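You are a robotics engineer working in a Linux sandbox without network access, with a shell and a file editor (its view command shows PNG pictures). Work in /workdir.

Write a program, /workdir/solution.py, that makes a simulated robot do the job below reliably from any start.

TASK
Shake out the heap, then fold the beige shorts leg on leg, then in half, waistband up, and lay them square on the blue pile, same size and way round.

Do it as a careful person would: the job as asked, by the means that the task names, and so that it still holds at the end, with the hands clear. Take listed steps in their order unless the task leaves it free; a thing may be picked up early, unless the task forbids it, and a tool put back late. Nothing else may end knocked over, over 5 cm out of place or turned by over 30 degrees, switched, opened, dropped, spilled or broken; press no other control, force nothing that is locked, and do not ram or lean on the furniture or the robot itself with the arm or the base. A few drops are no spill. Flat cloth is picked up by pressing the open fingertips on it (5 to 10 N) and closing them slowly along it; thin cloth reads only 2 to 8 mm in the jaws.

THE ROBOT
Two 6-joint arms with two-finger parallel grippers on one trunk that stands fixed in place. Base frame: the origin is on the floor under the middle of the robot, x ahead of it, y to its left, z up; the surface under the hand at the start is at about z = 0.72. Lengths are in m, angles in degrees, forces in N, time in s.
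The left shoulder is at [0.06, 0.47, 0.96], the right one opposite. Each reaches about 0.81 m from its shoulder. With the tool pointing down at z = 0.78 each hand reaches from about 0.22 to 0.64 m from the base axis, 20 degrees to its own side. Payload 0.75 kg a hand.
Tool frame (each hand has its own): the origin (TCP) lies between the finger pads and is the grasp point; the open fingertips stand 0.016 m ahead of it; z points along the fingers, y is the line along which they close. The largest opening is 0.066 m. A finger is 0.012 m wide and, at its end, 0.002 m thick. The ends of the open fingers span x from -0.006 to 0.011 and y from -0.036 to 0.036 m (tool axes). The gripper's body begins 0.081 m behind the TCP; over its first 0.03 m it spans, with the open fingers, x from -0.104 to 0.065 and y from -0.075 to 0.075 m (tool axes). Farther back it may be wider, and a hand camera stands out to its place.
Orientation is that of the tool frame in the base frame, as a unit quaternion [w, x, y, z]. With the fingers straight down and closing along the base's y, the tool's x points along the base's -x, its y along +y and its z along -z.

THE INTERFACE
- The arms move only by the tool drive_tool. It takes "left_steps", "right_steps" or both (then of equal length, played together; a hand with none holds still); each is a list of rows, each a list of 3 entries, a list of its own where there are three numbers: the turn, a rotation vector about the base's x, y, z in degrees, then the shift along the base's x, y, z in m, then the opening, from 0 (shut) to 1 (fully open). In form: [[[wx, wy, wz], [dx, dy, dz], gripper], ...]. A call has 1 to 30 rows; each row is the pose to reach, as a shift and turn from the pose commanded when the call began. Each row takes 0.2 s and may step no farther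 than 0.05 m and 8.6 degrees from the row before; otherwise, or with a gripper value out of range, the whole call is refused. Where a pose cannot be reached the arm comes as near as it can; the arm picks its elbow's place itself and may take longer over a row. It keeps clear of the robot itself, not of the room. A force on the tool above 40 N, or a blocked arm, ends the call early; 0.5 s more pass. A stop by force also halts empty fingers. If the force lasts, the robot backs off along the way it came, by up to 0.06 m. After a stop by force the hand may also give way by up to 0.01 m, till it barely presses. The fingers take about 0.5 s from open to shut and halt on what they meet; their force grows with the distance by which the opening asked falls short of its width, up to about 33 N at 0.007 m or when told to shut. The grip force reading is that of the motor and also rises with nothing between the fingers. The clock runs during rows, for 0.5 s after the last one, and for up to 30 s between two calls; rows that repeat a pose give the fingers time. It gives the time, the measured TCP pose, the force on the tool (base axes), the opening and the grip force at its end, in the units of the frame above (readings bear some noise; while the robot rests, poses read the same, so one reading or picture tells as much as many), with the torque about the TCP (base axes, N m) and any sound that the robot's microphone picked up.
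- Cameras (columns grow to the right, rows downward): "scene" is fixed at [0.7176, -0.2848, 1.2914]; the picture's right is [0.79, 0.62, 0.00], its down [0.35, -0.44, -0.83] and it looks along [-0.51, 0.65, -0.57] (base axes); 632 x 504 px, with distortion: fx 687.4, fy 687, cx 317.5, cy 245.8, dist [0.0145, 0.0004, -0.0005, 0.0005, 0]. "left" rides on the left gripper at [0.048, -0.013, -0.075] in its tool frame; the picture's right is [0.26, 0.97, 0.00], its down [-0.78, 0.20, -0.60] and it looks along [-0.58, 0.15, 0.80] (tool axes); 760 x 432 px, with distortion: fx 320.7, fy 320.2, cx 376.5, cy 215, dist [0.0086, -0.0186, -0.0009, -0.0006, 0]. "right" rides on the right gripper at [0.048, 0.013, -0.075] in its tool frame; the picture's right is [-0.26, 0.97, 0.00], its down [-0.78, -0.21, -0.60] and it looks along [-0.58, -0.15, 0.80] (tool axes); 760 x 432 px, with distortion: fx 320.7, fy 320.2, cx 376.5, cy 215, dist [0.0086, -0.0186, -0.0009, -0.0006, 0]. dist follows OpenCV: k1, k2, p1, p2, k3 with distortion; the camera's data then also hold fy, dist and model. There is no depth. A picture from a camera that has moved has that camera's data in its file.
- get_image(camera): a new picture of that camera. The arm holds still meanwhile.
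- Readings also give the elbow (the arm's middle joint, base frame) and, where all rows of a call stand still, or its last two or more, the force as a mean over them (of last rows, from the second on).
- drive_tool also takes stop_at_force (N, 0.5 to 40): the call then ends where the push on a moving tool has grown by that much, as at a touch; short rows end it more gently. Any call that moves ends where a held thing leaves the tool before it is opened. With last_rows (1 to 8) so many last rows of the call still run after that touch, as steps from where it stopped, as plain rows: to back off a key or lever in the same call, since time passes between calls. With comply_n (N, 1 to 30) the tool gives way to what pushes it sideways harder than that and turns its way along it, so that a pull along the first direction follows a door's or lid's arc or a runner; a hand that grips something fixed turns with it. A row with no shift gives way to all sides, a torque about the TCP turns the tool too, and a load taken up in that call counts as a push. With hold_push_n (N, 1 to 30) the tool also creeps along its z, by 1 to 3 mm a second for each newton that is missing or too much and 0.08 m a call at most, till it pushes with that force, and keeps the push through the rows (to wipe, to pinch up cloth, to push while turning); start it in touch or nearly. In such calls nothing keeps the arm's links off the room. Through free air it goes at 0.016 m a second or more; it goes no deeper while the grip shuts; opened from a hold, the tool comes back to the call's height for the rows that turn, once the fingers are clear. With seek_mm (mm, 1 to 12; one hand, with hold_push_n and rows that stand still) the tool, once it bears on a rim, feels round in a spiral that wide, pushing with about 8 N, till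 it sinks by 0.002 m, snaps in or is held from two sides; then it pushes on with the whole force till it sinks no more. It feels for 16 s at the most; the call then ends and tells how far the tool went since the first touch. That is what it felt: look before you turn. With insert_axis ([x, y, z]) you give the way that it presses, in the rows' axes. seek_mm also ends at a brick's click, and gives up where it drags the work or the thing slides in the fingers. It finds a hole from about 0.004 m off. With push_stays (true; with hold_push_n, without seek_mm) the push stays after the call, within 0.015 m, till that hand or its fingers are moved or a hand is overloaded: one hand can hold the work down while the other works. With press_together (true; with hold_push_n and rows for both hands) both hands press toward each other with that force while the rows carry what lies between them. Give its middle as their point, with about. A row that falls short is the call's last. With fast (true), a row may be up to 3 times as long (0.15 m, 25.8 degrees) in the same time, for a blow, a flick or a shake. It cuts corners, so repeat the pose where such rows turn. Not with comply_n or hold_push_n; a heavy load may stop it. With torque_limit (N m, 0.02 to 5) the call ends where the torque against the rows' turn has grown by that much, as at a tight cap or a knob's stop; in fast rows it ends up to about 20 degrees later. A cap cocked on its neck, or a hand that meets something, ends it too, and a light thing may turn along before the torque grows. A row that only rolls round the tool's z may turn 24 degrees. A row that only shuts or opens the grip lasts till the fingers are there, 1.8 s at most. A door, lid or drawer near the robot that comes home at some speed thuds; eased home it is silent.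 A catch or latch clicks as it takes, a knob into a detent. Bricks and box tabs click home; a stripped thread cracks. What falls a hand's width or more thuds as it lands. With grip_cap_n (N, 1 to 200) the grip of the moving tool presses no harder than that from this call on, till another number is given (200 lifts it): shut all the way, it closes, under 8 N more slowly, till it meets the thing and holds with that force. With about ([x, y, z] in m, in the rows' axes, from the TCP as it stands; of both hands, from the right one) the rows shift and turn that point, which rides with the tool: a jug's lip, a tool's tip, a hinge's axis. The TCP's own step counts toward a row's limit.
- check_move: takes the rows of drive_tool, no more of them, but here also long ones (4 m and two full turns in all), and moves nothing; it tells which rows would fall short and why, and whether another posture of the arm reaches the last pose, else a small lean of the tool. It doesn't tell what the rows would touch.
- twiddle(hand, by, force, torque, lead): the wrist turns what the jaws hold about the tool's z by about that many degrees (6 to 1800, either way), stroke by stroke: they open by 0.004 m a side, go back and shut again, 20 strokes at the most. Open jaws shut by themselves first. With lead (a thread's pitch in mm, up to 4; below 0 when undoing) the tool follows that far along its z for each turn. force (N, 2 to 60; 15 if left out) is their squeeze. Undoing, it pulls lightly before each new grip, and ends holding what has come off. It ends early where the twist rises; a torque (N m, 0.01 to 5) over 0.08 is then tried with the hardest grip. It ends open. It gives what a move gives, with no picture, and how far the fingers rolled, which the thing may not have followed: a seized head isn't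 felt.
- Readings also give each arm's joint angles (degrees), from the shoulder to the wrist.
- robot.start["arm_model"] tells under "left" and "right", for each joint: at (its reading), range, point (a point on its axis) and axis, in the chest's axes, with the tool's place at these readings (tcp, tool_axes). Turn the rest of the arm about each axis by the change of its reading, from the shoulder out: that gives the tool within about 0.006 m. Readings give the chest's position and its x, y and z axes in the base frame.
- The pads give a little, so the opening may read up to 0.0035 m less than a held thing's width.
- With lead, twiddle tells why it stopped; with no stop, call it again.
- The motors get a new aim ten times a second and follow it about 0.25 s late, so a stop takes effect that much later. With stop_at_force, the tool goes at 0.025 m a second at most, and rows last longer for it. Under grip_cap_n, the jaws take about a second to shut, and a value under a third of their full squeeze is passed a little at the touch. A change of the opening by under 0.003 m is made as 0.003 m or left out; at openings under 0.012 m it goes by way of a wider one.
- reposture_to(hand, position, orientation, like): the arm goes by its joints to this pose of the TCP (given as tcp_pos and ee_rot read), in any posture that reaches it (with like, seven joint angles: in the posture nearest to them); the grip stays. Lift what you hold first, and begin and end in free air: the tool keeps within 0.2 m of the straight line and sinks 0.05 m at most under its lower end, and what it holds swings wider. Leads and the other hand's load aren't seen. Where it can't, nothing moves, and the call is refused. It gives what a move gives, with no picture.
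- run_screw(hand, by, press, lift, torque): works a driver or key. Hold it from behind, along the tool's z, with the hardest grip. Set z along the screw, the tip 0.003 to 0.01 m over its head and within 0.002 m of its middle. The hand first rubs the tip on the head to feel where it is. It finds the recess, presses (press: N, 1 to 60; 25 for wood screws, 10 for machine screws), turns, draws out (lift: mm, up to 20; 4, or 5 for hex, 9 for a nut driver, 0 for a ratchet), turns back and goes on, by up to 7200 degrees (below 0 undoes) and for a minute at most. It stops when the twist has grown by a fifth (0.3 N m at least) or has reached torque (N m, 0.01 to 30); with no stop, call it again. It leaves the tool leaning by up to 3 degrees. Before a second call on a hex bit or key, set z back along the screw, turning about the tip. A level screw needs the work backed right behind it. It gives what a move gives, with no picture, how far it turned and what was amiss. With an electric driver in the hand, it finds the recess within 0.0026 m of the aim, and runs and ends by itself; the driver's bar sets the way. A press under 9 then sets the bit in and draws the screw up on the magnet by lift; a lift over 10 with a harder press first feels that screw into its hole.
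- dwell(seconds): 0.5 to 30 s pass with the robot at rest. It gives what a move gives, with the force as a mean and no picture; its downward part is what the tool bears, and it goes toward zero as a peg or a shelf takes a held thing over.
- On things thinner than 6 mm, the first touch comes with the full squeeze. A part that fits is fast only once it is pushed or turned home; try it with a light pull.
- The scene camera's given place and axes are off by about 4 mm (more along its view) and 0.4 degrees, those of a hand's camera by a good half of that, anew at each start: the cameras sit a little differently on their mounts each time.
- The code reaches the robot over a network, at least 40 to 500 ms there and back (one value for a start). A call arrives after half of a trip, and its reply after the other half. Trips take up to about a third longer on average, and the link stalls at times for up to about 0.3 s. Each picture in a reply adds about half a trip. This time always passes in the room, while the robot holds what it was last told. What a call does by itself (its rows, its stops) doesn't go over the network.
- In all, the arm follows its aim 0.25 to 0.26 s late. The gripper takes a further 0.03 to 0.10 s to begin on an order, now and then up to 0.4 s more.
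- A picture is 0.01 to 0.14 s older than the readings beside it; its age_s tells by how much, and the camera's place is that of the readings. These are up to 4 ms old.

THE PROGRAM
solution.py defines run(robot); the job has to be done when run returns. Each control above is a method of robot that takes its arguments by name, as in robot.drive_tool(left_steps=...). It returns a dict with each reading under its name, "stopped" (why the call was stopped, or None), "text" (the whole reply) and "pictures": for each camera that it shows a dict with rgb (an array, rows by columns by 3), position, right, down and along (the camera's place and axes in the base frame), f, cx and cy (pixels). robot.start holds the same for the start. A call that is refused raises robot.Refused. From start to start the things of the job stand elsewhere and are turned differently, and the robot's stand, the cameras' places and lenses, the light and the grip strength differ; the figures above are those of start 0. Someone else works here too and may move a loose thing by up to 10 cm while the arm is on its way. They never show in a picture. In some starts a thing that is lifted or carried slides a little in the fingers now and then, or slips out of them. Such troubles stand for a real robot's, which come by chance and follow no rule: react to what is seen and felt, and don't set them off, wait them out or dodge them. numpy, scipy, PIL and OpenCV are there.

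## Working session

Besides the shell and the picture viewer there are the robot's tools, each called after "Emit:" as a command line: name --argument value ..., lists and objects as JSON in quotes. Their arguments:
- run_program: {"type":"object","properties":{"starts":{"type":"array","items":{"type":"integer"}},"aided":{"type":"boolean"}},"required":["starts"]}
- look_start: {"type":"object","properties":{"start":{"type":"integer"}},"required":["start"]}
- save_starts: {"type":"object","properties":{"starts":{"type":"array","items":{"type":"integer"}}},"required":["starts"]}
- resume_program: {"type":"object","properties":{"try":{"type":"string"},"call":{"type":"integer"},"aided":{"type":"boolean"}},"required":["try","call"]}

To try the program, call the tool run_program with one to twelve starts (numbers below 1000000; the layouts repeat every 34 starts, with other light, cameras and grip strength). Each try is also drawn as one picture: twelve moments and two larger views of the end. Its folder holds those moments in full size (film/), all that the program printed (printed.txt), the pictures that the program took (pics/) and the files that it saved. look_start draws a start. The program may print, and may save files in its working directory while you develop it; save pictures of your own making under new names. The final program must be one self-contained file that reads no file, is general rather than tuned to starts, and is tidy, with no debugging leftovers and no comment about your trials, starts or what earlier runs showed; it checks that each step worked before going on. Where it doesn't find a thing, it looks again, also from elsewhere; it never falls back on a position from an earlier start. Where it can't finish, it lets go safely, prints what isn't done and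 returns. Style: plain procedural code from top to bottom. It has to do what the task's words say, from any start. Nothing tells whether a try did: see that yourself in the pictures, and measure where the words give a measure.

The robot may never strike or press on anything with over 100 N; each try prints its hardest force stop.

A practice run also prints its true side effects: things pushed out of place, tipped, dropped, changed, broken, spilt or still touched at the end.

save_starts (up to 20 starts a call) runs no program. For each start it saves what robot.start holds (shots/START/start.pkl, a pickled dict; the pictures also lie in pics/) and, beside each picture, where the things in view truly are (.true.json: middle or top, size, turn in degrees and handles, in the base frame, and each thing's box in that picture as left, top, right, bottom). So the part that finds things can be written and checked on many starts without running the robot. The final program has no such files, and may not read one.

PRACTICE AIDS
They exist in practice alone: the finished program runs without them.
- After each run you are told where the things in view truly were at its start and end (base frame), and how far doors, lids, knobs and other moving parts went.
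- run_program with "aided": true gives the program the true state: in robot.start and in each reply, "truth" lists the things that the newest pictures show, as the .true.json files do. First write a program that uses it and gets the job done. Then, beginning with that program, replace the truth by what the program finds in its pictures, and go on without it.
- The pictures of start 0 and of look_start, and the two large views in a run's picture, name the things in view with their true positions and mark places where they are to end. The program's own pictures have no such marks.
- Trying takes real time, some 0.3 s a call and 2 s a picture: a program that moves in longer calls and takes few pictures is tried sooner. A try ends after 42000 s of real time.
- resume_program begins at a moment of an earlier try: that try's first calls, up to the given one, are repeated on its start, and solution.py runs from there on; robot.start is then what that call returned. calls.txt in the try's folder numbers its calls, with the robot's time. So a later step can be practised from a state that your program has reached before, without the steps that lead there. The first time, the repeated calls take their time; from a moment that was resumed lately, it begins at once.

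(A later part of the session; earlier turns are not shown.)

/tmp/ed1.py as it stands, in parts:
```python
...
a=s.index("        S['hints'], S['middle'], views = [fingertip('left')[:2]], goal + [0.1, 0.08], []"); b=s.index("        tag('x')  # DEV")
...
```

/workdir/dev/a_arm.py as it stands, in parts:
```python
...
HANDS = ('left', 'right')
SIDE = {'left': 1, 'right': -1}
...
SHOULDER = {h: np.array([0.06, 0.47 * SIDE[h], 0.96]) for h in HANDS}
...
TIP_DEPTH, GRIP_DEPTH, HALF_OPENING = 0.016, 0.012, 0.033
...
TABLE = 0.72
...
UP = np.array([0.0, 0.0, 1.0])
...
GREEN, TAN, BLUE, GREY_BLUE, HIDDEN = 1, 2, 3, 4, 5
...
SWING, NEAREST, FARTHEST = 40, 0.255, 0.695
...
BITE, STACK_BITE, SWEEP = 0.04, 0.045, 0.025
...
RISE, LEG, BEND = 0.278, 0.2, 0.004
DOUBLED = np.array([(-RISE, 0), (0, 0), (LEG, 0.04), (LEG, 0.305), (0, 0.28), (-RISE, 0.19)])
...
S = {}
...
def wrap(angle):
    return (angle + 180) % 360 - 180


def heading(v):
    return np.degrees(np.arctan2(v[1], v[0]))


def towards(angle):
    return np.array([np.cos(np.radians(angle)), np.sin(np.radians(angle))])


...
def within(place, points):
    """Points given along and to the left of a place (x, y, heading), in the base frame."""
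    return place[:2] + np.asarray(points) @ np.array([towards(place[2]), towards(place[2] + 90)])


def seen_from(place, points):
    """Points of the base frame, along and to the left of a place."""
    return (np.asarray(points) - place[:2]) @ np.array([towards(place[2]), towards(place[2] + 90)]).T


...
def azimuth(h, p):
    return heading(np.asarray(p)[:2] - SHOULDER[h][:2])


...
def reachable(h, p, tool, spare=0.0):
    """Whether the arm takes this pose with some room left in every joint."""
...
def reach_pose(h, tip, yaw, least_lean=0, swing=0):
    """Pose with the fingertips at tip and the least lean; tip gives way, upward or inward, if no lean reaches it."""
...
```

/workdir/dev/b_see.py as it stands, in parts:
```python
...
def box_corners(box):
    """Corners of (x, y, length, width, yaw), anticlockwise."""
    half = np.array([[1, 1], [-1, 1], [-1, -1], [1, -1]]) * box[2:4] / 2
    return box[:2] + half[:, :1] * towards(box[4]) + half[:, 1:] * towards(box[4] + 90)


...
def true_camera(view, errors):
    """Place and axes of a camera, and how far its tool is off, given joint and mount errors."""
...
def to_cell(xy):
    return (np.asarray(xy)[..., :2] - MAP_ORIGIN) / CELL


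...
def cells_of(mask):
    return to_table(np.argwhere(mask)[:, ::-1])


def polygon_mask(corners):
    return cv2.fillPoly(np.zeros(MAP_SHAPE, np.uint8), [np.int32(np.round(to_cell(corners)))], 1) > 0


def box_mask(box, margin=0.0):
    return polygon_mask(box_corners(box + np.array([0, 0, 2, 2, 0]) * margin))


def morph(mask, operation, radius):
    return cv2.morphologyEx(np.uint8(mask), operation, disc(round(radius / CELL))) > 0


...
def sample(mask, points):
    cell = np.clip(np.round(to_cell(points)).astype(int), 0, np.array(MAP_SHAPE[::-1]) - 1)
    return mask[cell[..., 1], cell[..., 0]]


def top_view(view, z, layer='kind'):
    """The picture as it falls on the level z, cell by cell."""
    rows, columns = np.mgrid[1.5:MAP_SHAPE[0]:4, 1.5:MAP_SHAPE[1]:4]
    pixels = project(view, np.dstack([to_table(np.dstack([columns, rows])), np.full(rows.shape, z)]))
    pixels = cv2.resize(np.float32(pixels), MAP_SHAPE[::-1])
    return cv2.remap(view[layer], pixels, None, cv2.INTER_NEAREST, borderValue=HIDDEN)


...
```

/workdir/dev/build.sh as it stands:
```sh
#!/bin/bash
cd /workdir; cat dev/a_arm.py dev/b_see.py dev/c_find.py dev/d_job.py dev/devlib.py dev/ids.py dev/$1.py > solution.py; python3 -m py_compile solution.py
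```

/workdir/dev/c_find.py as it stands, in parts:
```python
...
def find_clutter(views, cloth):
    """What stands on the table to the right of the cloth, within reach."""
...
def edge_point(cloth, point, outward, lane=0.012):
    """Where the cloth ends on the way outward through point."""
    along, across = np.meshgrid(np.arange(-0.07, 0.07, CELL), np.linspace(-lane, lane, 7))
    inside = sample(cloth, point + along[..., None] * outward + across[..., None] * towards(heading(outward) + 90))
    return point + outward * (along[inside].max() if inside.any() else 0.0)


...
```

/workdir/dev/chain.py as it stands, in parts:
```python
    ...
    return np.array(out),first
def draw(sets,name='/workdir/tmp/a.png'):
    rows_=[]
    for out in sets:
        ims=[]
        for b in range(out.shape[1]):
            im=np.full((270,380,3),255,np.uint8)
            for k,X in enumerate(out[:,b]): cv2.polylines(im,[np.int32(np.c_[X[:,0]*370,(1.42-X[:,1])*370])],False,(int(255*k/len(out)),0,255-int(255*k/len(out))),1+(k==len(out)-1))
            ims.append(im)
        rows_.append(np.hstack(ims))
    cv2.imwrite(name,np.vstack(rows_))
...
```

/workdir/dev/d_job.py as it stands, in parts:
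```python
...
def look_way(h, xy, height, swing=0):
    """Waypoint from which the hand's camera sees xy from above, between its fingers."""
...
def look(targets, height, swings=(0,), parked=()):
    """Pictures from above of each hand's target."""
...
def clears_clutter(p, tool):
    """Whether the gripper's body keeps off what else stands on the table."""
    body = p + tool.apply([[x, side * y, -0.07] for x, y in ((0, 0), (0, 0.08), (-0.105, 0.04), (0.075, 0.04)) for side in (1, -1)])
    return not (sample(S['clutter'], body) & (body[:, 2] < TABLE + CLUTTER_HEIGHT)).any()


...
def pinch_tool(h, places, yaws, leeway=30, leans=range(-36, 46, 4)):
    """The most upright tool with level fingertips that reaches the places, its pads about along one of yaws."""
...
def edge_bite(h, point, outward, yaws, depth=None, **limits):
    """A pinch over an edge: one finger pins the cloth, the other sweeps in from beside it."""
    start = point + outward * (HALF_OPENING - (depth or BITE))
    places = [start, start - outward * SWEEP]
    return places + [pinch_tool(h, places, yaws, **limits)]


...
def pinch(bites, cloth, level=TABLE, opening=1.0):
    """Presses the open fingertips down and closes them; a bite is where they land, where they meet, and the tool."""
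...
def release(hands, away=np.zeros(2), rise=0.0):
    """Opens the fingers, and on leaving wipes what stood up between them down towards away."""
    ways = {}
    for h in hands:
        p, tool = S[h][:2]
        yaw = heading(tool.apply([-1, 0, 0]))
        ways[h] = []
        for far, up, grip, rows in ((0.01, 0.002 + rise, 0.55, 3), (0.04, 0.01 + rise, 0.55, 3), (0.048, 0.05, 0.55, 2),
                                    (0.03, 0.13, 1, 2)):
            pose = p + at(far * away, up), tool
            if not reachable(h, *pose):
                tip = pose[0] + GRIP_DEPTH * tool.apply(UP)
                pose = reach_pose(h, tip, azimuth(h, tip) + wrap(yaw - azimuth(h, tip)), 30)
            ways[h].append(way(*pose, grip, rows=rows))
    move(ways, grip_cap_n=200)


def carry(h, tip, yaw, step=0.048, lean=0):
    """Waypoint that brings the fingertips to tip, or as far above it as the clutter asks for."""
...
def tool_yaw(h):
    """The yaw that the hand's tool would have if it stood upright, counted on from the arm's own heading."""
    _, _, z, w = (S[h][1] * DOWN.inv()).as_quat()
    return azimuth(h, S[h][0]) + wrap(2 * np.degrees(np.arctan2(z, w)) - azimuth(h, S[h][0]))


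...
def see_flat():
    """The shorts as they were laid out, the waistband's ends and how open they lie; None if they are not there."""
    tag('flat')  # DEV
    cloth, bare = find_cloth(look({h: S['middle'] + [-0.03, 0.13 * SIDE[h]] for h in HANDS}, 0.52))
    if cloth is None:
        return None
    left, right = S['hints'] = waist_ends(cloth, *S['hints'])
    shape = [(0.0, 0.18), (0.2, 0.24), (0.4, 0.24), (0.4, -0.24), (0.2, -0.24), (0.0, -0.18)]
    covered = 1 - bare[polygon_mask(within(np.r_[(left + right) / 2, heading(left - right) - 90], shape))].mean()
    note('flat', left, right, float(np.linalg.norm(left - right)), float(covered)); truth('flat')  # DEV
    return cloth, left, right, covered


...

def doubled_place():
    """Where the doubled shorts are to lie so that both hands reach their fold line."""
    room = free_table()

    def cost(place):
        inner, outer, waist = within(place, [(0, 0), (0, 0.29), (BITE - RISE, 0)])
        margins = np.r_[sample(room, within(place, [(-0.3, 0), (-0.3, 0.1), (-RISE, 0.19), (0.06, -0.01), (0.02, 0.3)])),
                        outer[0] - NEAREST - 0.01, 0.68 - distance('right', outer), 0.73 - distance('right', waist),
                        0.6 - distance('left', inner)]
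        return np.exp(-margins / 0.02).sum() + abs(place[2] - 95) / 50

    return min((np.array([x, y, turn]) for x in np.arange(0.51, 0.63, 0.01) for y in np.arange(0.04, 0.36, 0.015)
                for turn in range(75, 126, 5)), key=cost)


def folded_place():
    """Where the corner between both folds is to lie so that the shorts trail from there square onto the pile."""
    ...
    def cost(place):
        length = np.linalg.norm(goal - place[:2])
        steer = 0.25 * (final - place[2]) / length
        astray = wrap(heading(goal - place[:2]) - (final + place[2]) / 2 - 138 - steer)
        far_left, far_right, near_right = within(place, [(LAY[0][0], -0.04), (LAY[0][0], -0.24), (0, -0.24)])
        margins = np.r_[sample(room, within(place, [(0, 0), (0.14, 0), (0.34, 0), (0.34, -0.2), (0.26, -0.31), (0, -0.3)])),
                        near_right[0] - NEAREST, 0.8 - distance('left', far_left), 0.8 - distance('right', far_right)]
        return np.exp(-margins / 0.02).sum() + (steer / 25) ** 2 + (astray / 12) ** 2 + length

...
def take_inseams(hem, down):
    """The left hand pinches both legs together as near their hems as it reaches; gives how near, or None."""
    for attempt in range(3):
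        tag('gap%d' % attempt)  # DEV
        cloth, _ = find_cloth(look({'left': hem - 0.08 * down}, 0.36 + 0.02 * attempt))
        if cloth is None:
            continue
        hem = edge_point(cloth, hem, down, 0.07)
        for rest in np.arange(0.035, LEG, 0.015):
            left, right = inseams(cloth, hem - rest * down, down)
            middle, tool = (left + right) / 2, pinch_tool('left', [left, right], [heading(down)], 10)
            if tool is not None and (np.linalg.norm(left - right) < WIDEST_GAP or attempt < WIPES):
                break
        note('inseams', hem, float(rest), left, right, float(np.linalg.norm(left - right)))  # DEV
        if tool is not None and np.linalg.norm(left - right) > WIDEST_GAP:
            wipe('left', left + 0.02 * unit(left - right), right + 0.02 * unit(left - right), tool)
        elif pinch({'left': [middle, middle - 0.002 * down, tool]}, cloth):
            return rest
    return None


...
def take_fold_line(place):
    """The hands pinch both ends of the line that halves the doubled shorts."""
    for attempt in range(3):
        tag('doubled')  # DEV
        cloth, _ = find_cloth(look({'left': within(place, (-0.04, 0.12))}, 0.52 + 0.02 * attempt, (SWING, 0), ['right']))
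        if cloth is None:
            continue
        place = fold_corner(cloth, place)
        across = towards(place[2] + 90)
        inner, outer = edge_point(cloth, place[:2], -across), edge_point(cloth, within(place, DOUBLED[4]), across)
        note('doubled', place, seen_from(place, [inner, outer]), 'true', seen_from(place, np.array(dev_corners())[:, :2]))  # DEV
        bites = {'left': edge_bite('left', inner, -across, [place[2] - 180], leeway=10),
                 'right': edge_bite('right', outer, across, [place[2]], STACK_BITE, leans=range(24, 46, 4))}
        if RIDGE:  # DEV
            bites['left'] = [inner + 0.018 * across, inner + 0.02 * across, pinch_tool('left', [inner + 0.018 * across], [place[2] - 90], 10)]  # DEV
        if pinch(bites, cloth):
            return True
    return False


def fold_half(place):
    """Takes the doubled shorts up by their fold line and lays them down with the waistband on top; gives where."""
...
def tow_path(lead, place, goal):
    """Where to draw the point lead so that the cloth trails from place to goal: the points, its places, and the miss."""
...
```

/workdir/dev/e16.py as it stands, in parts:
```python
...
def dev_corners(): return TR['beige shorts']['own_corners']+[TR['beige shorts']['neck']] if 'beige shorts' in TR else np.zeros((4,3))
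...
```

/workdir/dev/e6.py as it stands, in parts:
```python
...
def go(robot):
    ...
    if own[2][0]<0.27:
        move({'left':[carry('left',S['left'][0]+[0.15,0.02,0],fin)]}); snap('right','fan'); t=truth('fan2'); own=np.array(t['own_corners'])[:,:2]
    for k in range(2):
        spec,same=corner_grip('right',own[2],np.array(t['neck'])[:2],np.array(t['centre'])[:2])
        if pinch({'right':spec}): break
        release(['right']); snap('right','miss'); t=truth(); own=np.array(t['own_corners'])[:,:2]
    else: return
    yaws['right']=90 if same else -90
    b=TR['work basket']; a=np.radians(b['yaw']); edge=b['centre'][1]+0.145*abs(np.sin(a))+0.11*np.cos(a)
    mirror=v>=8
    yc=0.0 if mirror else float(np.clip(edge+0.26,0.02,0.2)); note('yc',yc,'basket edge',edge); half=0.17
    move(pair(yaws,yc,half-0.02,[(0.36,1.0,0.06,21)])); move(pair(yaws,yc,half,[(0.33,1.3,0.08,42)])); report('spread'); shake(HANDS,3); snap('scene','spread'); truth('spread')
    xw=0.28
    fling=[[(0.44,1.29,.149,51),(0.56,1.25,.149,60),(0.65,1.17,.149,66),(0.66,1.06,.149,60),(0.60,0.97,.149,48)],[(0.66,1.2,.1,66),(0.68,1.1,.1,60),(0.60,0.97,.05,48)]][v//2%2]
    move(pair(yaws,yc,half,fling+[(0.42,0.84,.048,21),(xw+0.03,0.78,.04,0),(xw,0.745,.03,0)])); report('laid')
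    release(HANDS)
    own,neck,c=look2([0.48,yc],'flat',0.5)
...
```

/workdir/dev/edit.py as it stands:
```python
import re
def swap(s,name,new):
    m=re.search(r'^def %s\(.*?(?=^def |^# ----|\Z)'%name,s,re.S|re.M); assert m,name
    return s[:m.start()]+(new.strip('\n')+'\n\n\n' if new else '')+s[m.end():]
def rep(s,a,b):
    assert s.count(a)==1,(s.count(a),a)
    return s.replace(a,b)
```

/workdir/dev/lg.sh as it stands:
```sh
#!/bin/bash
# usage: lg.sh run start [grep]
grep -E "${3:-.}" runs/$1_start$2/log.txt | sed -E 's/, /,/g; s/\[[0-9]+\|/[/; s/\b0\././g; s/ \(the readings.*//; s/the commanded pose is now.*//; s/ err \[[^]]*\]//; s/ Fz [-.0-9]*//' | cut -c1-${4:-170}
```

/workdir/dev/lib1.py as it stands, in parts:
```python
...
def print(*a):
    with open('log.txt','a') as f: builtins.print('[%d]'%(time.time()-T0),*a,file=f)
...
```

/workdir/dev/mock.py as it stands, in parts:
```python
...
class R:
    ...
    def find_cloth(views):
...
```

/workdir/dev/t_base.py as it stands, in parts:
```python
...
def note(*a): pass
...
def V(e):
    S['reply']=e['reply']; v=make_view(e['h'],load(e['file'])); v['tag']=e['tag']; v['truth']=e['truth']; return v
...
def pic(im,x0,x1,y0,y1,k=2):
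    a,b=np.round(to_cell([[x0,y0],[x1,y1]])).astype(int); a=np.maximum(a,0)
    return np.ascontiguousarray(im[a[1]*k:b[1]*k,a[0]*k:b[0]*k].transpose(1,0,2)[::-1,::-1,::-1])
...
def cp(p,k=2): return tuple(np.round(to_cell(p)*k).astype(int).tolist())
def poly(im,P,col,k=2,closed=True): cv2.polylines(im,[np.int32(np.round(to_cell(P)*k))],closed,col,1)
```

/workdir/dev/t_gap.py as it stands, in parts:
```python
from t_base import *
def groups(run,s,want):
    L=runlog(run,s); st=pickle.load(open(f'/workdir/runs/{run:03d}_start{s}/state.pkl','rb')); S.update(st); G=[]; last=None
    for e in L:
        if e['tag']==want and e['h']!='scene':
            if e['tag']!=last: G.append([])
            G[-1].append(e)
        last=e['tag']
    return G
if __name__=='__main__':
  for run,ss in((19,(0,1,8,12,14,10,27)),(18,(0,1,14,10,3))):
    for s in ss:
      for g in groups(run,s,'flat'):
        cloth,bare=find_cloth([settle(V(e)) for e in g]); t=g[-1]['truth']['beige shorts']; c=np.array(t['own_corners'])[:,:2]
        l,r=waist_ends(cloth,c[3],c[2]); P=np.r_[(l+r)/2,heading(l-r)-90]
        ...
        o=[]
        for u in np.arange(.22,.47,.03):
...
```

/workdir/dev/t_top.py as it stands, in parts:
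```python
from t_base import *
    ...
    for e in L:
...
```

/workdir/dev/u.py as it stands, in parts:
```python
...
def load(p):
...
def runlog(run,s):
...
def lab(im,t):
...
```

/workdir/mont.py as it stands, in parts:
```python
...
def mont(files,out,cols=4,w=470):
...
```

```bash
cd /workdir/dev; sed -i 's/no tool|] (place|inseams|stacked|fling|span)/no tool|[0-9]] (place|inseams|stacked|fling)/' mock.py; cat > t_place.py <<'EOF'
from t_base import *
exec(open('/workdir/dev/d_job.py').read())
def state(s):
    f=f'/workdir/tmp/st_{s}.pkl'
    if not os.path.exists(f):
        L=runlog(19,s); S.update(pickle.load(open(f'/workdir/runs/019_start{s}/state.pkl','rb')))
        W=[V(e) for e in L if e['tag'] in('start','survey')]
        for v in W: v['place'],v['axes'],_=true_camera(v,S['fit'][v['hand']])
        S['clutter']=find_clutter(W,find_cloth(W)[0]); S['truth']=[e for e in L if e['tag']=='survey'][-1]['truth']; pickle.dump(dict(S),open(f,'wb'))
    S.update(pickle.load(open(f,'rb')))
FOLDED=np.array([[0,0],[.275,0],[.275,-.18],[.21,-.2],[.21,-.31],[0,-.28]])
if __name__=='__main__':
  ims=[]
  for s in (0,1,6,8,12,14,10,21,3,5,17,27):
    state(s); im=np.zeros((1760,960,3),np.uint8); up=lambda m:np.kron(m,np.ones((2,2)))>0
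    im[up(box_mask(S['fit']['table']))]=(40,90,60); im[up(S['clutter'])]=(120,120,120); im[up(box_mask(S['fit']['board']))]=(150,110,50); im[up(box_mask(S['pile']))]=(50,60,160)
    b=S['truth']['work basket']; poly(im,box_corners(np.r_[b['centre'][:2],b['size'][:2],b['yaw']]),(255,255,255))
    d=doubled_place(); f=folded_place(); cv2.polylines(im,[np.int32(to_cell(within(d,DOUBLED))*2)],1,(255,255,0),3); cv2.polylines(im,[np.int32(to_cell(within(f,FOLDED))*2)],1,(255,80,80),3)
    c=np.r_[within(f,(.139,-.158)),f[2]]; tr,miss=tow_path(within(f,(0,-.035)),c,S['pile'][[0,1,4]]); cv2.polylines(im,[np.int32(to_cell(tr)*2)],0,(255,160,160),2)
    cv2.circle(im,cp(SHOULDER['right']),690,(0,255,255),1)
    ac=towards(d[2]+90); ok=[edge_bite('left',d[:2],-ac,[d[2]-180],leeway=10)[2] is not None,edge_bite('right',within(d,DOUBLED[4]),ac,[d[2]],STACK_BITE,leans=range(24,46,4))[2] is not None]
    print(s,d,f,round(miss,3),ok)
    ims.append(lab(pic(im,.08,.95,-.35,.85),str(s)))
  mont(ims,'/workdir/tmp/a.png',4,400)
EOF
python3 t_place.py
```

```text
0 [  0.56   0.2  100.  ] [  0.51   0.38 -40.  ] 0.0 [True, True]
1 [  0.55   0.22 105.  ] [  0.49   0.34 -45.  ] 0.0 [True, True]
6 [ 0.53  0.07 75.  ] [  0.51   0.44 -40.  ] 0.0 [True, True]
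8 [  0.57   0.19 100.  ] [  0.51   0.35 -45.  ] 0.0 [True, True]
12 [  0.57   0.19 100.  ] [  0.4    0.22 -10.  ] 0.0 [True, True]Traceback (most recent call last):
  File "/workdir/dev/t_place.py", line 17, in <module>
    b=S['truth']['work basket']; poly(im,box_corners(np.r_[b['centre'][:2],b['size'][:2],b['yaw']]),(255,255,255))
      ~~~~~~~~~~^^^^^^^^^^^^^^^
KeyError: 'work basket'
```

View /workdir/tmp/a.png

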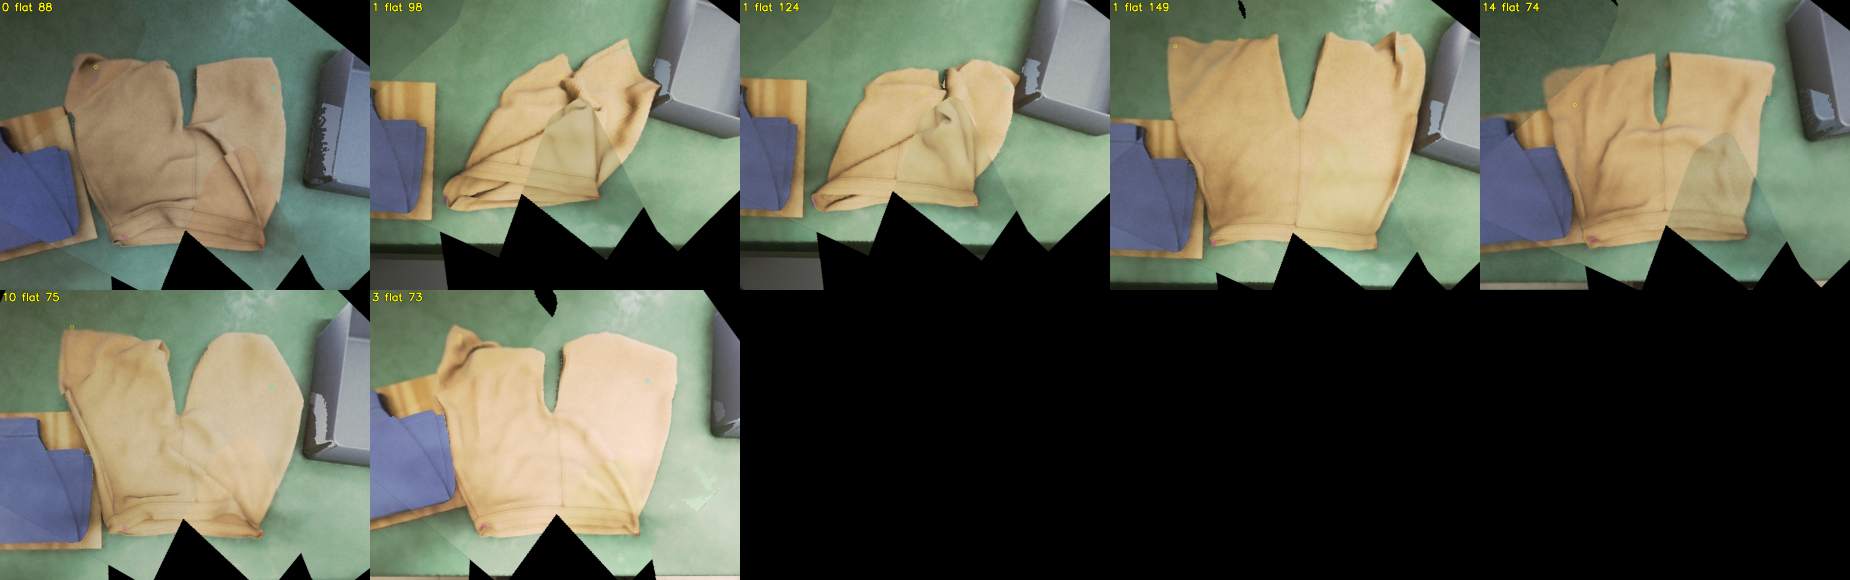

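```bash
cd /workdir/dev; python3 - <<'EOF'
s=open('t_place.py').read()
s=s.replace("b=S['truth']['work basket']; poly(im,box_corners(np.r_[b['centre'][:2],b['size'][:2],b['yaw']]),(255,255,255))","[poly(im,box_corners(np.r_[b['centre'][:2],b['size'][:2],b['yaw']]),(255,255,255)) for n,b in S['truth'].items() if 'size' in b and 'shorts' not in n and 'board' not in n]")
open('t_place.py','w').write(s)
EOF
python3 t_place.py; python3 -c "
import json,glob,collections
c=collections.defaultdict(set)
for f in glob.glob('/workdir/shots/*/pics/*.true.json'):
    for t in json.load(open(f))['things']: c[t['name']].add(int(f.split('/')[3]))
print({k:len(v) for k,v in c.items()})"
```

```text
0 [  0.56   0.2  100.  ] [  0.51   0.38 -40.  ] 0.0 [True, True]
1 [  0.55   0.22 105.  ] [  0.49   0.34 -45.  ] 0.0 [True, True]
6 [ 0.53  0.07 75.  ] [  0.51   0.44 -40.  ] 0.0 [True, True]
8 [  0.57   0.19 100.  ] [  0.51   0.35 -45.  ] 0.0 [True, True]
12 [  0.57   0.19 100.  ] [  0.4    0.22 -10.  ] 0.0 [True, True]
14 [  0.56   0.19 100.  ] [  0.51   0.35 -45.  ] 0.0 [True, True]
10 [  0.57   0.19 100.  ] [  0.45   0.29 -20.  ] 0.0 [True, True]
21 [  0.54   0.25 105.  ] [  0.51   0.43 -40.  ] 0.0 [True, True]
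3 [  0.57   0.18 100.  ] [  0.42   0.22 -10.  ] 0.034 [True, True]
5 [ 0.57  0.16 95.  ] [ 0.39  0.16 -5.  ] 0.0 [True, True]
17 [  0.57   0.18 100.  ] [  0.4   0.2 -10. ] 0.0 [True, True]
27 [  0.57   0.19 100.  ] [  0.49   0.34 -45.  ] 0.0 [True, True]
{'beige shorts': 36, 'work basket': 21, 'folded blue shorts': 27, 'pile board': 18}
```

View /workdir/tmp/a.png

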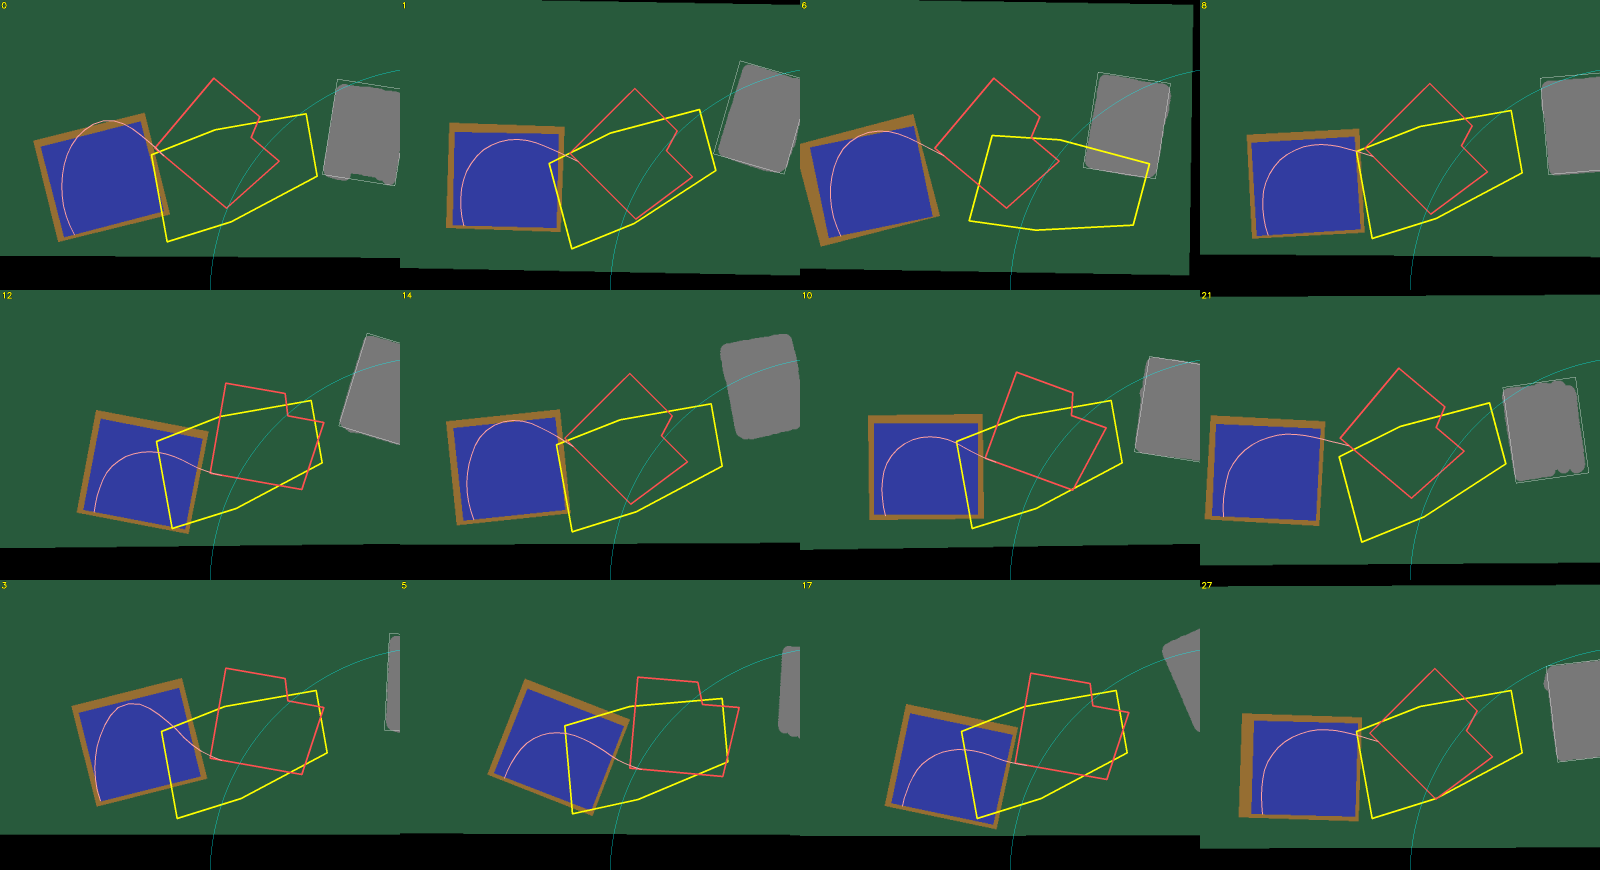

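```bash
cd /workdir; for s in 0 1 6 8 12 14 10 27; do if grep -q towed runs/019_start$s/log.txt; then echo == $s; dev/lg.sh 019 $s '\] (tow|stacked|folded)' 200 | sed -E 's/aim \[[^]]*\] //' | head -8; fi; done; cd dev; python3 t_top.py 19 0,1,6,8,14,10,27 folded,end 0.24,0.26 6 300
```

```text
== 0
[170.9] folded [.426,.113,-24.5] oversize [.012,-.008] gap .014 A [-.004,.08]
[170.9] tow [.426,.113,-24.5] [.411,.542,14.517] [np.float64(.012)] [.367,.251]
[185.5] towed .025 hand [.585,.483,.776] guess [.523,.347,-74.883] seen [.541,.347,-62.883] grip [.009,-.001]
[189.5] towed .001 hand [.491,.618,.772] guess [.523,.479,-31.998] seen [.561,.485,-25.998] grip [-.011,-.013]
[191.6] towed .0 hand [.349,.608,.78] guess [.474,.523,2.143] seen [.5,.555,12.143] grip [-.026,-.019]
[194.4] towed .022 hand [.255,.591,.782] guess [.411,.555,18.406] seen [.419,.559,22.406] grip [-.029,-.01]
[195.4] towed .027 hand [.249,.6,.784] guess [.411,.559,19.106] seen [.411,.563,21.106] grip [-.027,-.009]
[204.1] stacked [-.013,.015,11.589] .045
== 1
[227.3] folded [.41,.141,-11.986] oversize [-.004,.019] gap .01 A [-.02,.055]
[227.3] tow [.41,.141,-11.986] [.409,.532,-1.169] [np.float64(.0)] [.347,.288]
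[244.5] towed .0 hand [.51,.471,.779] guess [.464,.319,-53.107] seen [.452,.323,-60.107] grip [-.007,-.007]
[248.6] towed .005 hand [.496,.597,.774] guess [.484,.438,-42.862] seen [.486,.428,-33.862] grip [.006,.014]
[250.4] towed .002 hand [.384,.634,.776] guess [.449,.479,-7.852] seen [.469,.485,-9.852] grip [-.018,.002]
[253.3] towed .005 hand [.304,.662,.78] guess [.413,.528,-.37] seen [.415,.53,-.37] grip [-.019,.001]
[254.3] towed .004 hand [.305,.662,.78] guess [.415,.53,-.478] seen [.415,.53,-.478] grip [-.019,.001]
[262.9] stacked [.004,-.003,3.691] .014
== 8
[196.2] folded [.442,.047,-37.0] oversize [.039,.029] gap .013 A [.014,.104]
[196.2] tow [.442,.047,-37.0] [.391,.531,3.545] [np.float64(.0)] [.402,.202]
[211.5] towed .0 hand [.561,.47,.796] guess [.515,.316,-71.482] seen [.505,.322,-69.482] grip [.007,.003]
[215.5] towed .0 hand [.457,.614,.79] guess [.487,.46,-37.783] seen [.519,.448,-29.783] grip [-.012,.013]
[217.3] towed .0 hand [.319,.608,.799] guess [.451,.488,-2.706] seen [.475,.506,3.294] grip [-.024,.01]
[220.3] towed .011 hand [.234,.631,.802] guess [.392,.533,5.316] seen [.386,.529,2.316] grip [-.023,.007]
[229.0] stacked [-.012,.002,2.771] .02
[229.0] tow [.378,.533,6.316] [.391,.531,3.545] [np.float64(.015),np.float64(.015),np.float64(.014)] [.419,.424]
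== 14
[209.7] folded [.443,.095,-36.0] oversize [.04,-.004] gap .017 A [.013,.109]
[209.7] tow [.443,.095,-36.0] [.412,.521,6.17] [np.float64(.0)] [.411,.242]
[224.9] towed .0 hand [.593,.478,.781] guess [.539,.334,-71.393] seen [.571,.314,-62.393] grip [-.023,-.005]
[229.1] towed .0 hand [.461,.606,.774] guess [.524,.453,-32.591] seen [.574,.467,-16.591] grip [-.036,.001]
[231.5] towed .001 hand [.305,.541,.782] guess [.476,.488,17.058] seen [.492,.534,13.058] grip [-.069,-.051]
[234.6] towed .016 hand [.223,.55,.783] guess [.41,.529,8.952] seen [.424,.541,17.952] grip [-.076,-.03]
[235.9] towed .033 hand [.21,.574,.785] guess [.408,.543,11.697] seen [.402,.553,23.697] grip [-.056,-.004]
[245.2] stacked [-.008,.02,10.527] .051
== 27
[200.9] folded [.431,.036,-10.5] oversize [.015,.039] gap .011 A [-.01,.023]
[200.9] tow [.431,.036,-10.5] [.383,.535,-1.621] [np.float64(.0)] [.372,.188]
[215.7] towed .0 hand [.467,.435,.796] guess [.444,.268,-41.317] seen [.416,.278,-48.317] grip [.002,.003]
[219.7] towed .0 hand [.453,.593,.79] guess [.439,.429,-35.259] seen [.457,.415,-24.259] grip [.008,.022]
[221.5] towed .002 hand [.33,.629,.796] guess [.41,.47,1.278] seen [.43,.472,1.278] grip [-.012,.021]
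[224.4] towed .003 hand [.291,.694,.8] guess [.385,.532,-1.043] seen [.377,.524,-4.043] grip [-.012,.024]
[225.4] towed .013 hand [.289,.695,.8] guess [.376,.526,-3.678] seen [.376,.526,-4.678] grip [-.015,.023]
[234.2] stacked [-.011,-.005,-1.057] .014
```

View /workdir/tmp/a.png

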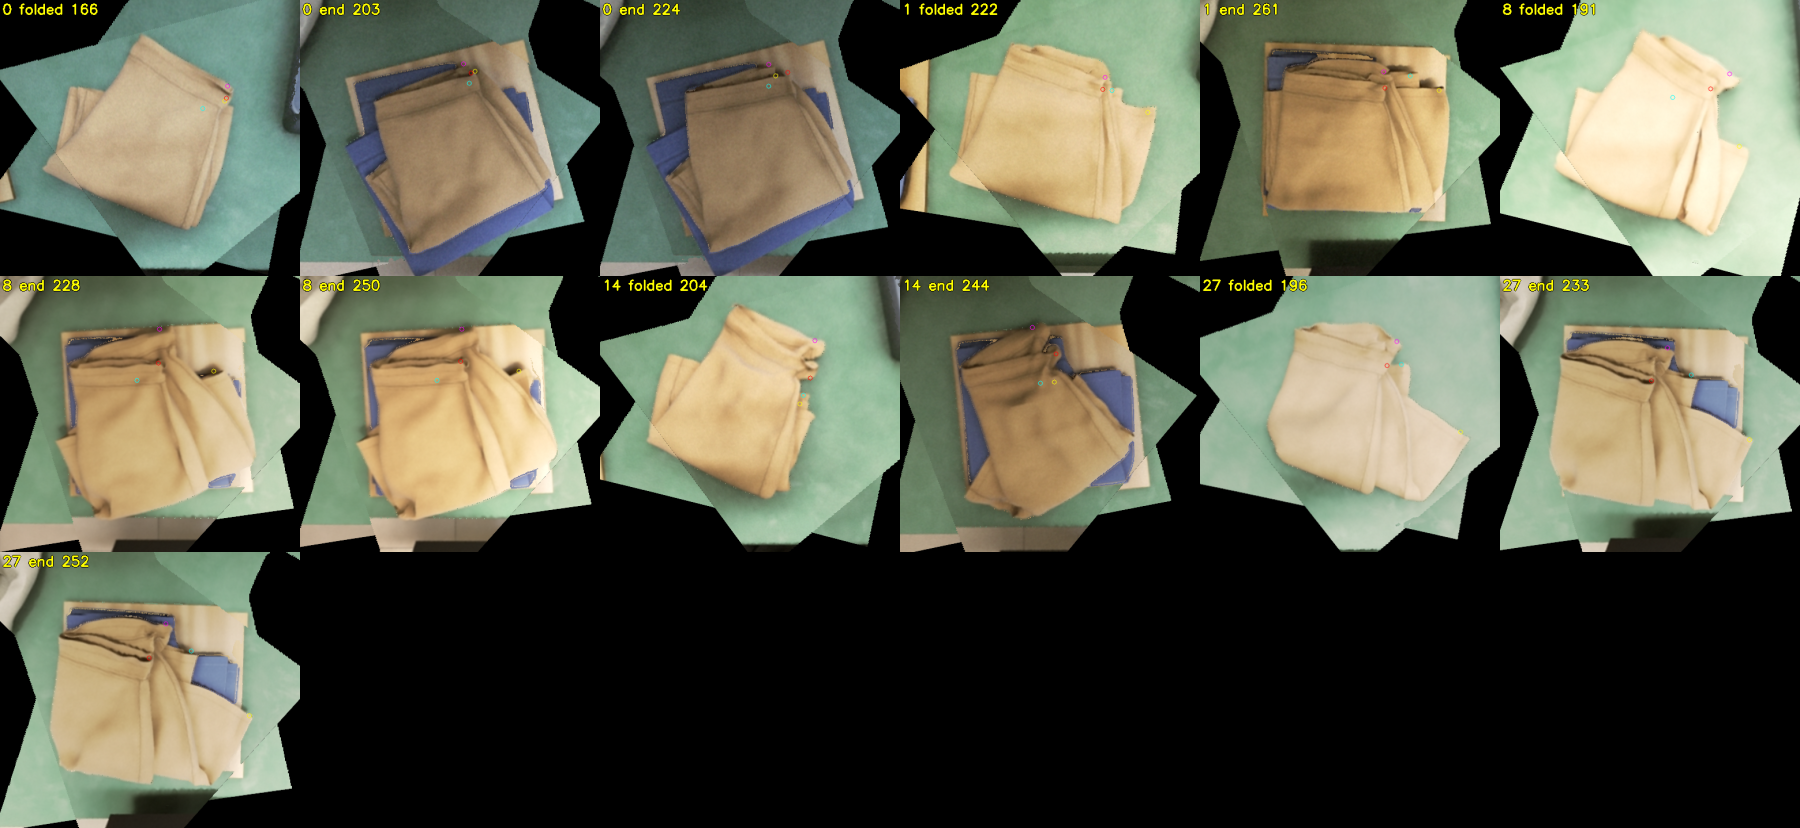

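```bash
cd /workdir/dev; python3 - <<'EOF'
from edit import *
s=open('d_job.py').read()
s=rep(s,'''def doubled_place():''','''def clearance(room, place, corners):
    """The least room along the line through these corners of a place."""
    return sample(room, within(place, np.linspace(corners[:-1], corners[1:], 6))).min()


def doubled_place():''')
s=rep(s,"sample(room, within(place, [(-0.3, 0), (-0.3, 0.1), (-RISE, 0.19), (0.06, -0.01), (0.02, 0.3)]))","clearance(room, place, [(0.06, -0.01), (-0.3, 0), (-0.29, 0.19), (0.02, 0.3)])")
s=rep(s,"sample(room, within(place, [(0, 0), (0.14, 0), (0.34, 0), (0.34, -0.2), (0.26, -0.31), (0, -0.3)]))","clearance(room, place, [(0, 0), (0.34, 0), (0.34, -0.2), (0.26, -0.31), (0, -0.3)])")
s=rep(s,"np.arange(0.51, 0.63, 0.01) for y in np.arange(0.04, 0.36, 0.015)","np.arange(0.48, 0.62, 0.01) for y in np.arange(0.07, 0.36, 0.015)")
s=rep(s,"for turn in range(75, 126, 5))","for turn in range(85, 126, 5))")
open('d_job.py','w').write(s)
EOF
python3 t_place.py; cat > /tmp/cov.py <<'EOF'
import sys; sys.path.insert(0,'/workdir/dev')
from t_place import *
from t_gap import groups
state(0); g=groups(19,0,'flat')[0]; W={e['h']:V(e) for e in g}
def seen(h,xy,height,swing=0):
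    p,tool,_=look_way(h,np.array(xy),height,swing)['pose']; v=dict(W[h]); sg=SIDE[h]
    v['place']=p+tool.apply([.048,-.013*sg,-.075]); v['axes']=tool.apply([[.26*sg,.97,0],[-.78,.2*sg,-.6],[-.58,.15*sg,.8]])
    return top_view(v,TABLE)!=HIDDEN
D=DOUBLED; F=np.r_[D[1:],(D*[1,-1])[:0:-1]]+[.278,0]
for y in(.05,.13):
  need=morph(polygon_mask(within(np.array([.28,y,5]),F)),cv2.MORPH_DILATE,.03)
  for dx,dy in((0.02,.16),(-.03,.13),(-.03,.08),(-.06,.1),(0,.08)):
    m=np.any([seen(h,[.41+dx,y+.01+dy*SIDE[h]],.52) for h in HANDS],0); P=[look_way(h,np.array([.41+dx,y+.01+dy*SIDE[h]]),.52)['pose'][0] for h in HANDS]
    print(y,dx,dy,(need&~m).sum(),cells_of(need&~m).mean(0) if (need&~m).any() else '',np.linalg.norm(P[0]-P[1]).round(2))
d=doubled_place(); need=morph(polygon_mask(within(d,D)),cv2.MORPH_DILATE,.03)
print('doubled',[(need&~seen('left',within(d,(-.04,.12)),.52,sw)).sum() for sw in(40,0)],(need&~np.any([seen('left',within(d,(-.04,.12)),.52,sw) for sw in(40,0)],0)).sum())
for s in(0,21,5):
  state(s); f=folded_place(); need=morph(polygon_mask(within(f,FOLDED)),cv2.MORPH_DILATE,.02); m=seen('right',within(f,(.13,-.14)),.5); print('folded',(need&~m).sum(),look_way('right',within(f,(.13,-.14)),.5)['pose'][0])
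need=polygon_mask(np.array([[.48,.04],[.73,.04],[.73,.26],[.48,.26]])); m=seen('left',[.6,.15],.36); print('gap',(need&~m).sum(),cells_of(need&~m).mean(0))
EOF
python3 /tmp/cov.py 2>&1 | grep -v Warn
```

```text
0 [  0.56   0.21 100.  ] [  0.51   0.38 -40.  ] 0.0 [True, True]
1 [  0.57   0.21 100.  ] [  0.49   0.34 -45.  ] 0.0 [True, True]
6 [  0.53   0.28 105.  ] [  0.51   0.44 -40.  ] 0.0 [True, False]
8 [  0.57   0.19 100.  ] [  0.51   0.35 -45.  ] 0.0 [True, True]
12 [  0.57   0.17 100.  ] [  0.4    0.24 -15.  ] 0.0 [True, True]
14 [  0.56   0.19 100.  ] [  0.51   0.35 -45.  ] 0.0 [True, True]
10 [  0.56   0.19 100.  ] [  0.45   0.29 -20.  ] 0.0 [True, True]
21 [  0.55   0.23 105.  ] [  0.51   0.43 -40.  ] 0.0 [True, True]
3 [  0.56   0.17 100.  ] [  0.42   0.22 -10.  ] 0.034 [True, True]
5 [ 0.57  0.16 95.  ] [  0.4    0.19 -10.  ] 0.0 [True, True]
17 [  0.57   0.17 100.  ] [  0.39   0.2  -10.  ] 0.0 [True, True]
27 [  0.57   0.19 100.  ] [  0.49   0.34 -45.  ] 0.0 [True, True]
0.05 0.02 0.16 1024 [0.27 0.05] 0.23
0.05 -0.03 0.13 4670 [0.73 0.09] 0.17
0.05 -0.03 0.08 10345 [0.72 0.08] 0.11
0.05 -0.06 0.1 12596 [0.7  0.09] 0.13
0.05 0 0.08 6558 [0.7  0.08] 0.1
0.13 0.02 0.16 867 [0.27 0.13] 0.23
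0.13 -0.03 0.13 3807 [0.73 0.23] 0.18
0.13 -0.03 0.08 8816 [0.72 0.21] 0.14
0.13 -0.06 0.1 11322 [0.7  0.22] 0.14
0.13 0 0.08 5009 [0.69 0.21] 0.13
doubled [8858, 7709] 4055
folded 257 [0.33 0.12 1.15]
folded 115 [0.31 0.13 1.16]
folded 576 [0.34 0.   1.15]
gap 626 [0.58 0.2 ]
```

```bash
cd /workdir/dev; sed -i '/^D=DOUBLED/,$d' /tmp/cov.py; cat >> /tmp/cov.py <<'EOF'
import itertools
D=DOUBLED; F=np.r_[D[1:],(D*[1,-1])[:0:-1]]+[.278,0]
def search(name,places,shape,opts,top=4):
    need=[morph(polygon_mask(within(p,shape)),cv2.MORPH_DILATE,.035) for p in places]
    C={h:[(o,np.concatenate([seen(h,within(p,o[:2]),o[2],o[3])[n] for p,n in zip(places,need)])[::5],np.array([look_way(h,within(p,o[:2]),o[2],o[3])['pose'][0] for p in places])) for o in opts[h]] for h in HANDS}
    R=[((~(a[1]|b[1])).mean().round(4),a[0],b[0],np.linalg.norm(a[2]-b[2],axis=1).min().round(2)) for a in C['left'] for b in C['right'] if a[0][2:]==b[0][2:] and np.linalg.norm(a[2]-b[2],axis=1).min()>.22]
    print(name,*sorted(R)[:top],sep='\n  ')
pr=lambda *a:list(itertools.product(*a))
search('flat',[np.array([.28,y,5]) for y in(.05,.13)],F,{'left':pr((.05,.1,.15,.2),(.06,.12,.18),(.52,.58),(0,)),'right':pr((.05,.1,.15,.2),(-.06,-.12,-.18),(.52,.58),(0,))})
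search('doubled',[np.array([.57,.17,100]),np.array([.55,.23,105])],D,{'left':pr((-.04,.02,.08),(.08,.14,.2),(.48,.55),(0,)),'right':pr((-.26,-.2,-.14),(.08,.14,.2),(.48,.55),(0,))})
need=polygon_mask(np.array([[.48,.04],[.73,.04],[.73,.26],[.48,.26]]))
print(sorted(((need&~seen('left',o[:2],o[2],o[3])).sum(),o) for o in pr((.54,.57,.6),(.15,.19),(.36,.42),(0,30)))[:8])
EOF
python3 /tmp/cov.py 2>&1 | grep -v Warn
```

```text
flat
  (0.0016, (0.15, 0.18, 0.58, 0), (0.15, -0.12, 0.58, 0), 0.23)
  (0.0019, (0.15, 0.12, 0.58, 0), (0.15, -0.18, 0.58, 0), 0.22)
  (0.0021, (0.2, 0.18, 0.58, 0), (0.1, -0.12, 0.58, 0), 0.25)
  (0.0025, (0.1, 0.18, 0.58, 0), (0.1, -0.18, 0.58, 0), 0.25)
doubled
  (0.0, (0.08, 0.2, 0.55, 0), (-0.26, 0.2, 0.55, 0), 0.23)
  (0.0005, (0.08, 0.2, 0.55, 0), (-0.26, 0.08, 0.55, 0), 0.23)
  (0.0015, (0.08, 0.14, 0.55, 0), (-0.26, 0.2, 0.55, 0), 0.23)
  (0.0103, (0.08, 0.14, 0.55, 0), (-0.26, 0.14, 0.55, 0), 0.23)
[(0, (0.54, 0.19, 0.42, 30)), (0, (0.57, 0.19, 0.42, 30)), (0, (0.6, 0.15, 0.42, 30)), (0, (0.6, 0.19, 0.42, 30)), (18, (0.57, 0.15, 0.42, 30)), (61, (0.57, 0.15, 0.42, 0)), (90, (0.57, 0.19, 0.42, 0)), (96, (0.6, 0.15, 0.42, 0))]
```

```bash
cd /workdir/dev; python3 - <<'EOF'
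from edit import *
s=open('d_job.py').read()
s=rep(s,"S['middle'] + [-0.03, 0.13 * SIDE[h]] for h in HANDS}, 0.52)","S['middle'] + [0.01, 0.16 * SIDE[h]] for h in HANDS}, 0.58)")
s=rep(s,"look({'left': within(place, (-0.04, 0.12))}, 0.52 + 0.02 * attempt, (SWING, 0), ['right'])","look(dict(zip(HANDS, within(place, [(0.09, 0.19), (-0.26, 0.15)]))), 0.55 + 0.02 * attempt)")
s=rep(s,"look({'left': hem - 0.08 * down}, 0.36 + 0.02 * attempt)","look({'left': hem - 0.08 * down}, 0.41 + 0.01 * attempt, (30,))")
s=rep(s,'''        yaw = heading(tool.apply([-1, 0, 0]))
        ways[h] = []''','''        ways[h] = []''')
s=rep(s,'''            if not reachable(h, *pose):
                tip = pose[0] + GRIP_DEPTH * tool.apply(UP)
                pose = reach_pose(h, tip, azimuth(h, tip) + wrap(yaw - azimuth(h, tip)), 30)
''','''            if not (reachable(h, *pose) and clears_clutter(*pose)):
                pose = carry(h, pose[0] + GRIP_DEPTH * tool.apply(UP), tool_yaw(h), lean=30)['pose'][:2]
''')
open('d_job.py','w').write(s)
EOF
./build.sh e16; cd ..; python3 dev/mock.py 0 1 21 5 12 2>&1 | grep -vE "inseams|stacked|fling" | tail -30
```

```text
[3|144.5] place [0.56, 0.205, 100.0]
[4|177.0] place [0.505, 0.385, -40.0]
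[3|132.4] place [0.57, 0.205, 100.0]
[3|165.5] place [0.49, 0.34, -45.0]
[3|133.0] place [0.55, 0.235, 100.0]
[3|144.6] no tool {'left': array([0.531, 0.237]), 'right': array([0.281, 0.193])}
[4|168.0] place [0.505, 0.445, -40.0]
[3|143.3] place [0.57, 0.16, 95.0]
[3|176.8] place [0.4, 0.19, -10.0]
[2|132.2] place [0.57, 0.175, 100.0]
[3|165.1] place [0.4, 0.235, -15.0]
   compute 2.1 heap
Not done: the folded shorts lie 3 cm off the pile.
0 time 229 end
   compute 2.0 heap
1 time 219 end
   compute 2.3 heap
21 time 221 end
   compute 2.0 heap
Not done: the folded shorts lie 3 cm off the pile.
5 time 229 end
   compute 1.9 heap
Not done: the folded shorts lie 3 cm off the pile.
12 time 217 end
```

```bash
cd /workdir/dev; python3 - <<'EOF'
from edit import *
s=open('d_job.py').read()
a=s.index("        inner, outer = edge_point(cloth, place[:2], -across)"); b=s.index("        if pinch(bites, cloth):\n            return True\n    return False\n\n\ndef fold_half")
s=s[:a]+'''        for give in np.arange(0, 0.021, 0.005):
            inner = edge_point(cloth, within(place, (-0.6 * give, 0)), -across)
            outer = edge_point(cloth, within(place, (-give, DOUBLED[4, 1])), across)
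            bites = {'left': edge_bite('left', inner, -across, [place[2] - 180], leeway=10),
                     'right': edge_bite('right', outer, across, [place[2]], STACK_BITE, leans=range(25, 50, 4))}
            if bites['right'][2] is not None:
                break
        note('doubled', place, seen_from(place, [inner, outer]), 'true', seen_from(place, np.array(dev_corners())[:, :2]))  # DEV
        if RIDGE:  # DEV
            bites['left'] = [inner + 0.018 * across, inner + 0.02 * across, pinch_tool('left', [inner + 0.018 * across], [place[2] - 90], 10)]  # DEV
'''+s[b:]
open('d_job.py','w').write(s)
EOF
./build.sh e16; cd ..; python3 dev/mock.py 21 6 2>&1 | grep -vE "inseams|stacked|fling" | tail -30
```

```text
[3|133.0] place [0.55, 0.235, 100.0]
[3|166.1] place [0.505, 0.445, -40.0]
[3|144.1] place [0.53, 0.28, 105.0]
[3|177.0] place [0.505, 0.445, -40.0]
   compute 2.0 heap
21 time 219 end
   compute 2.0 heap
Not done: the folded shorts lie 3 cm off the pile.
6 time 228 end
```

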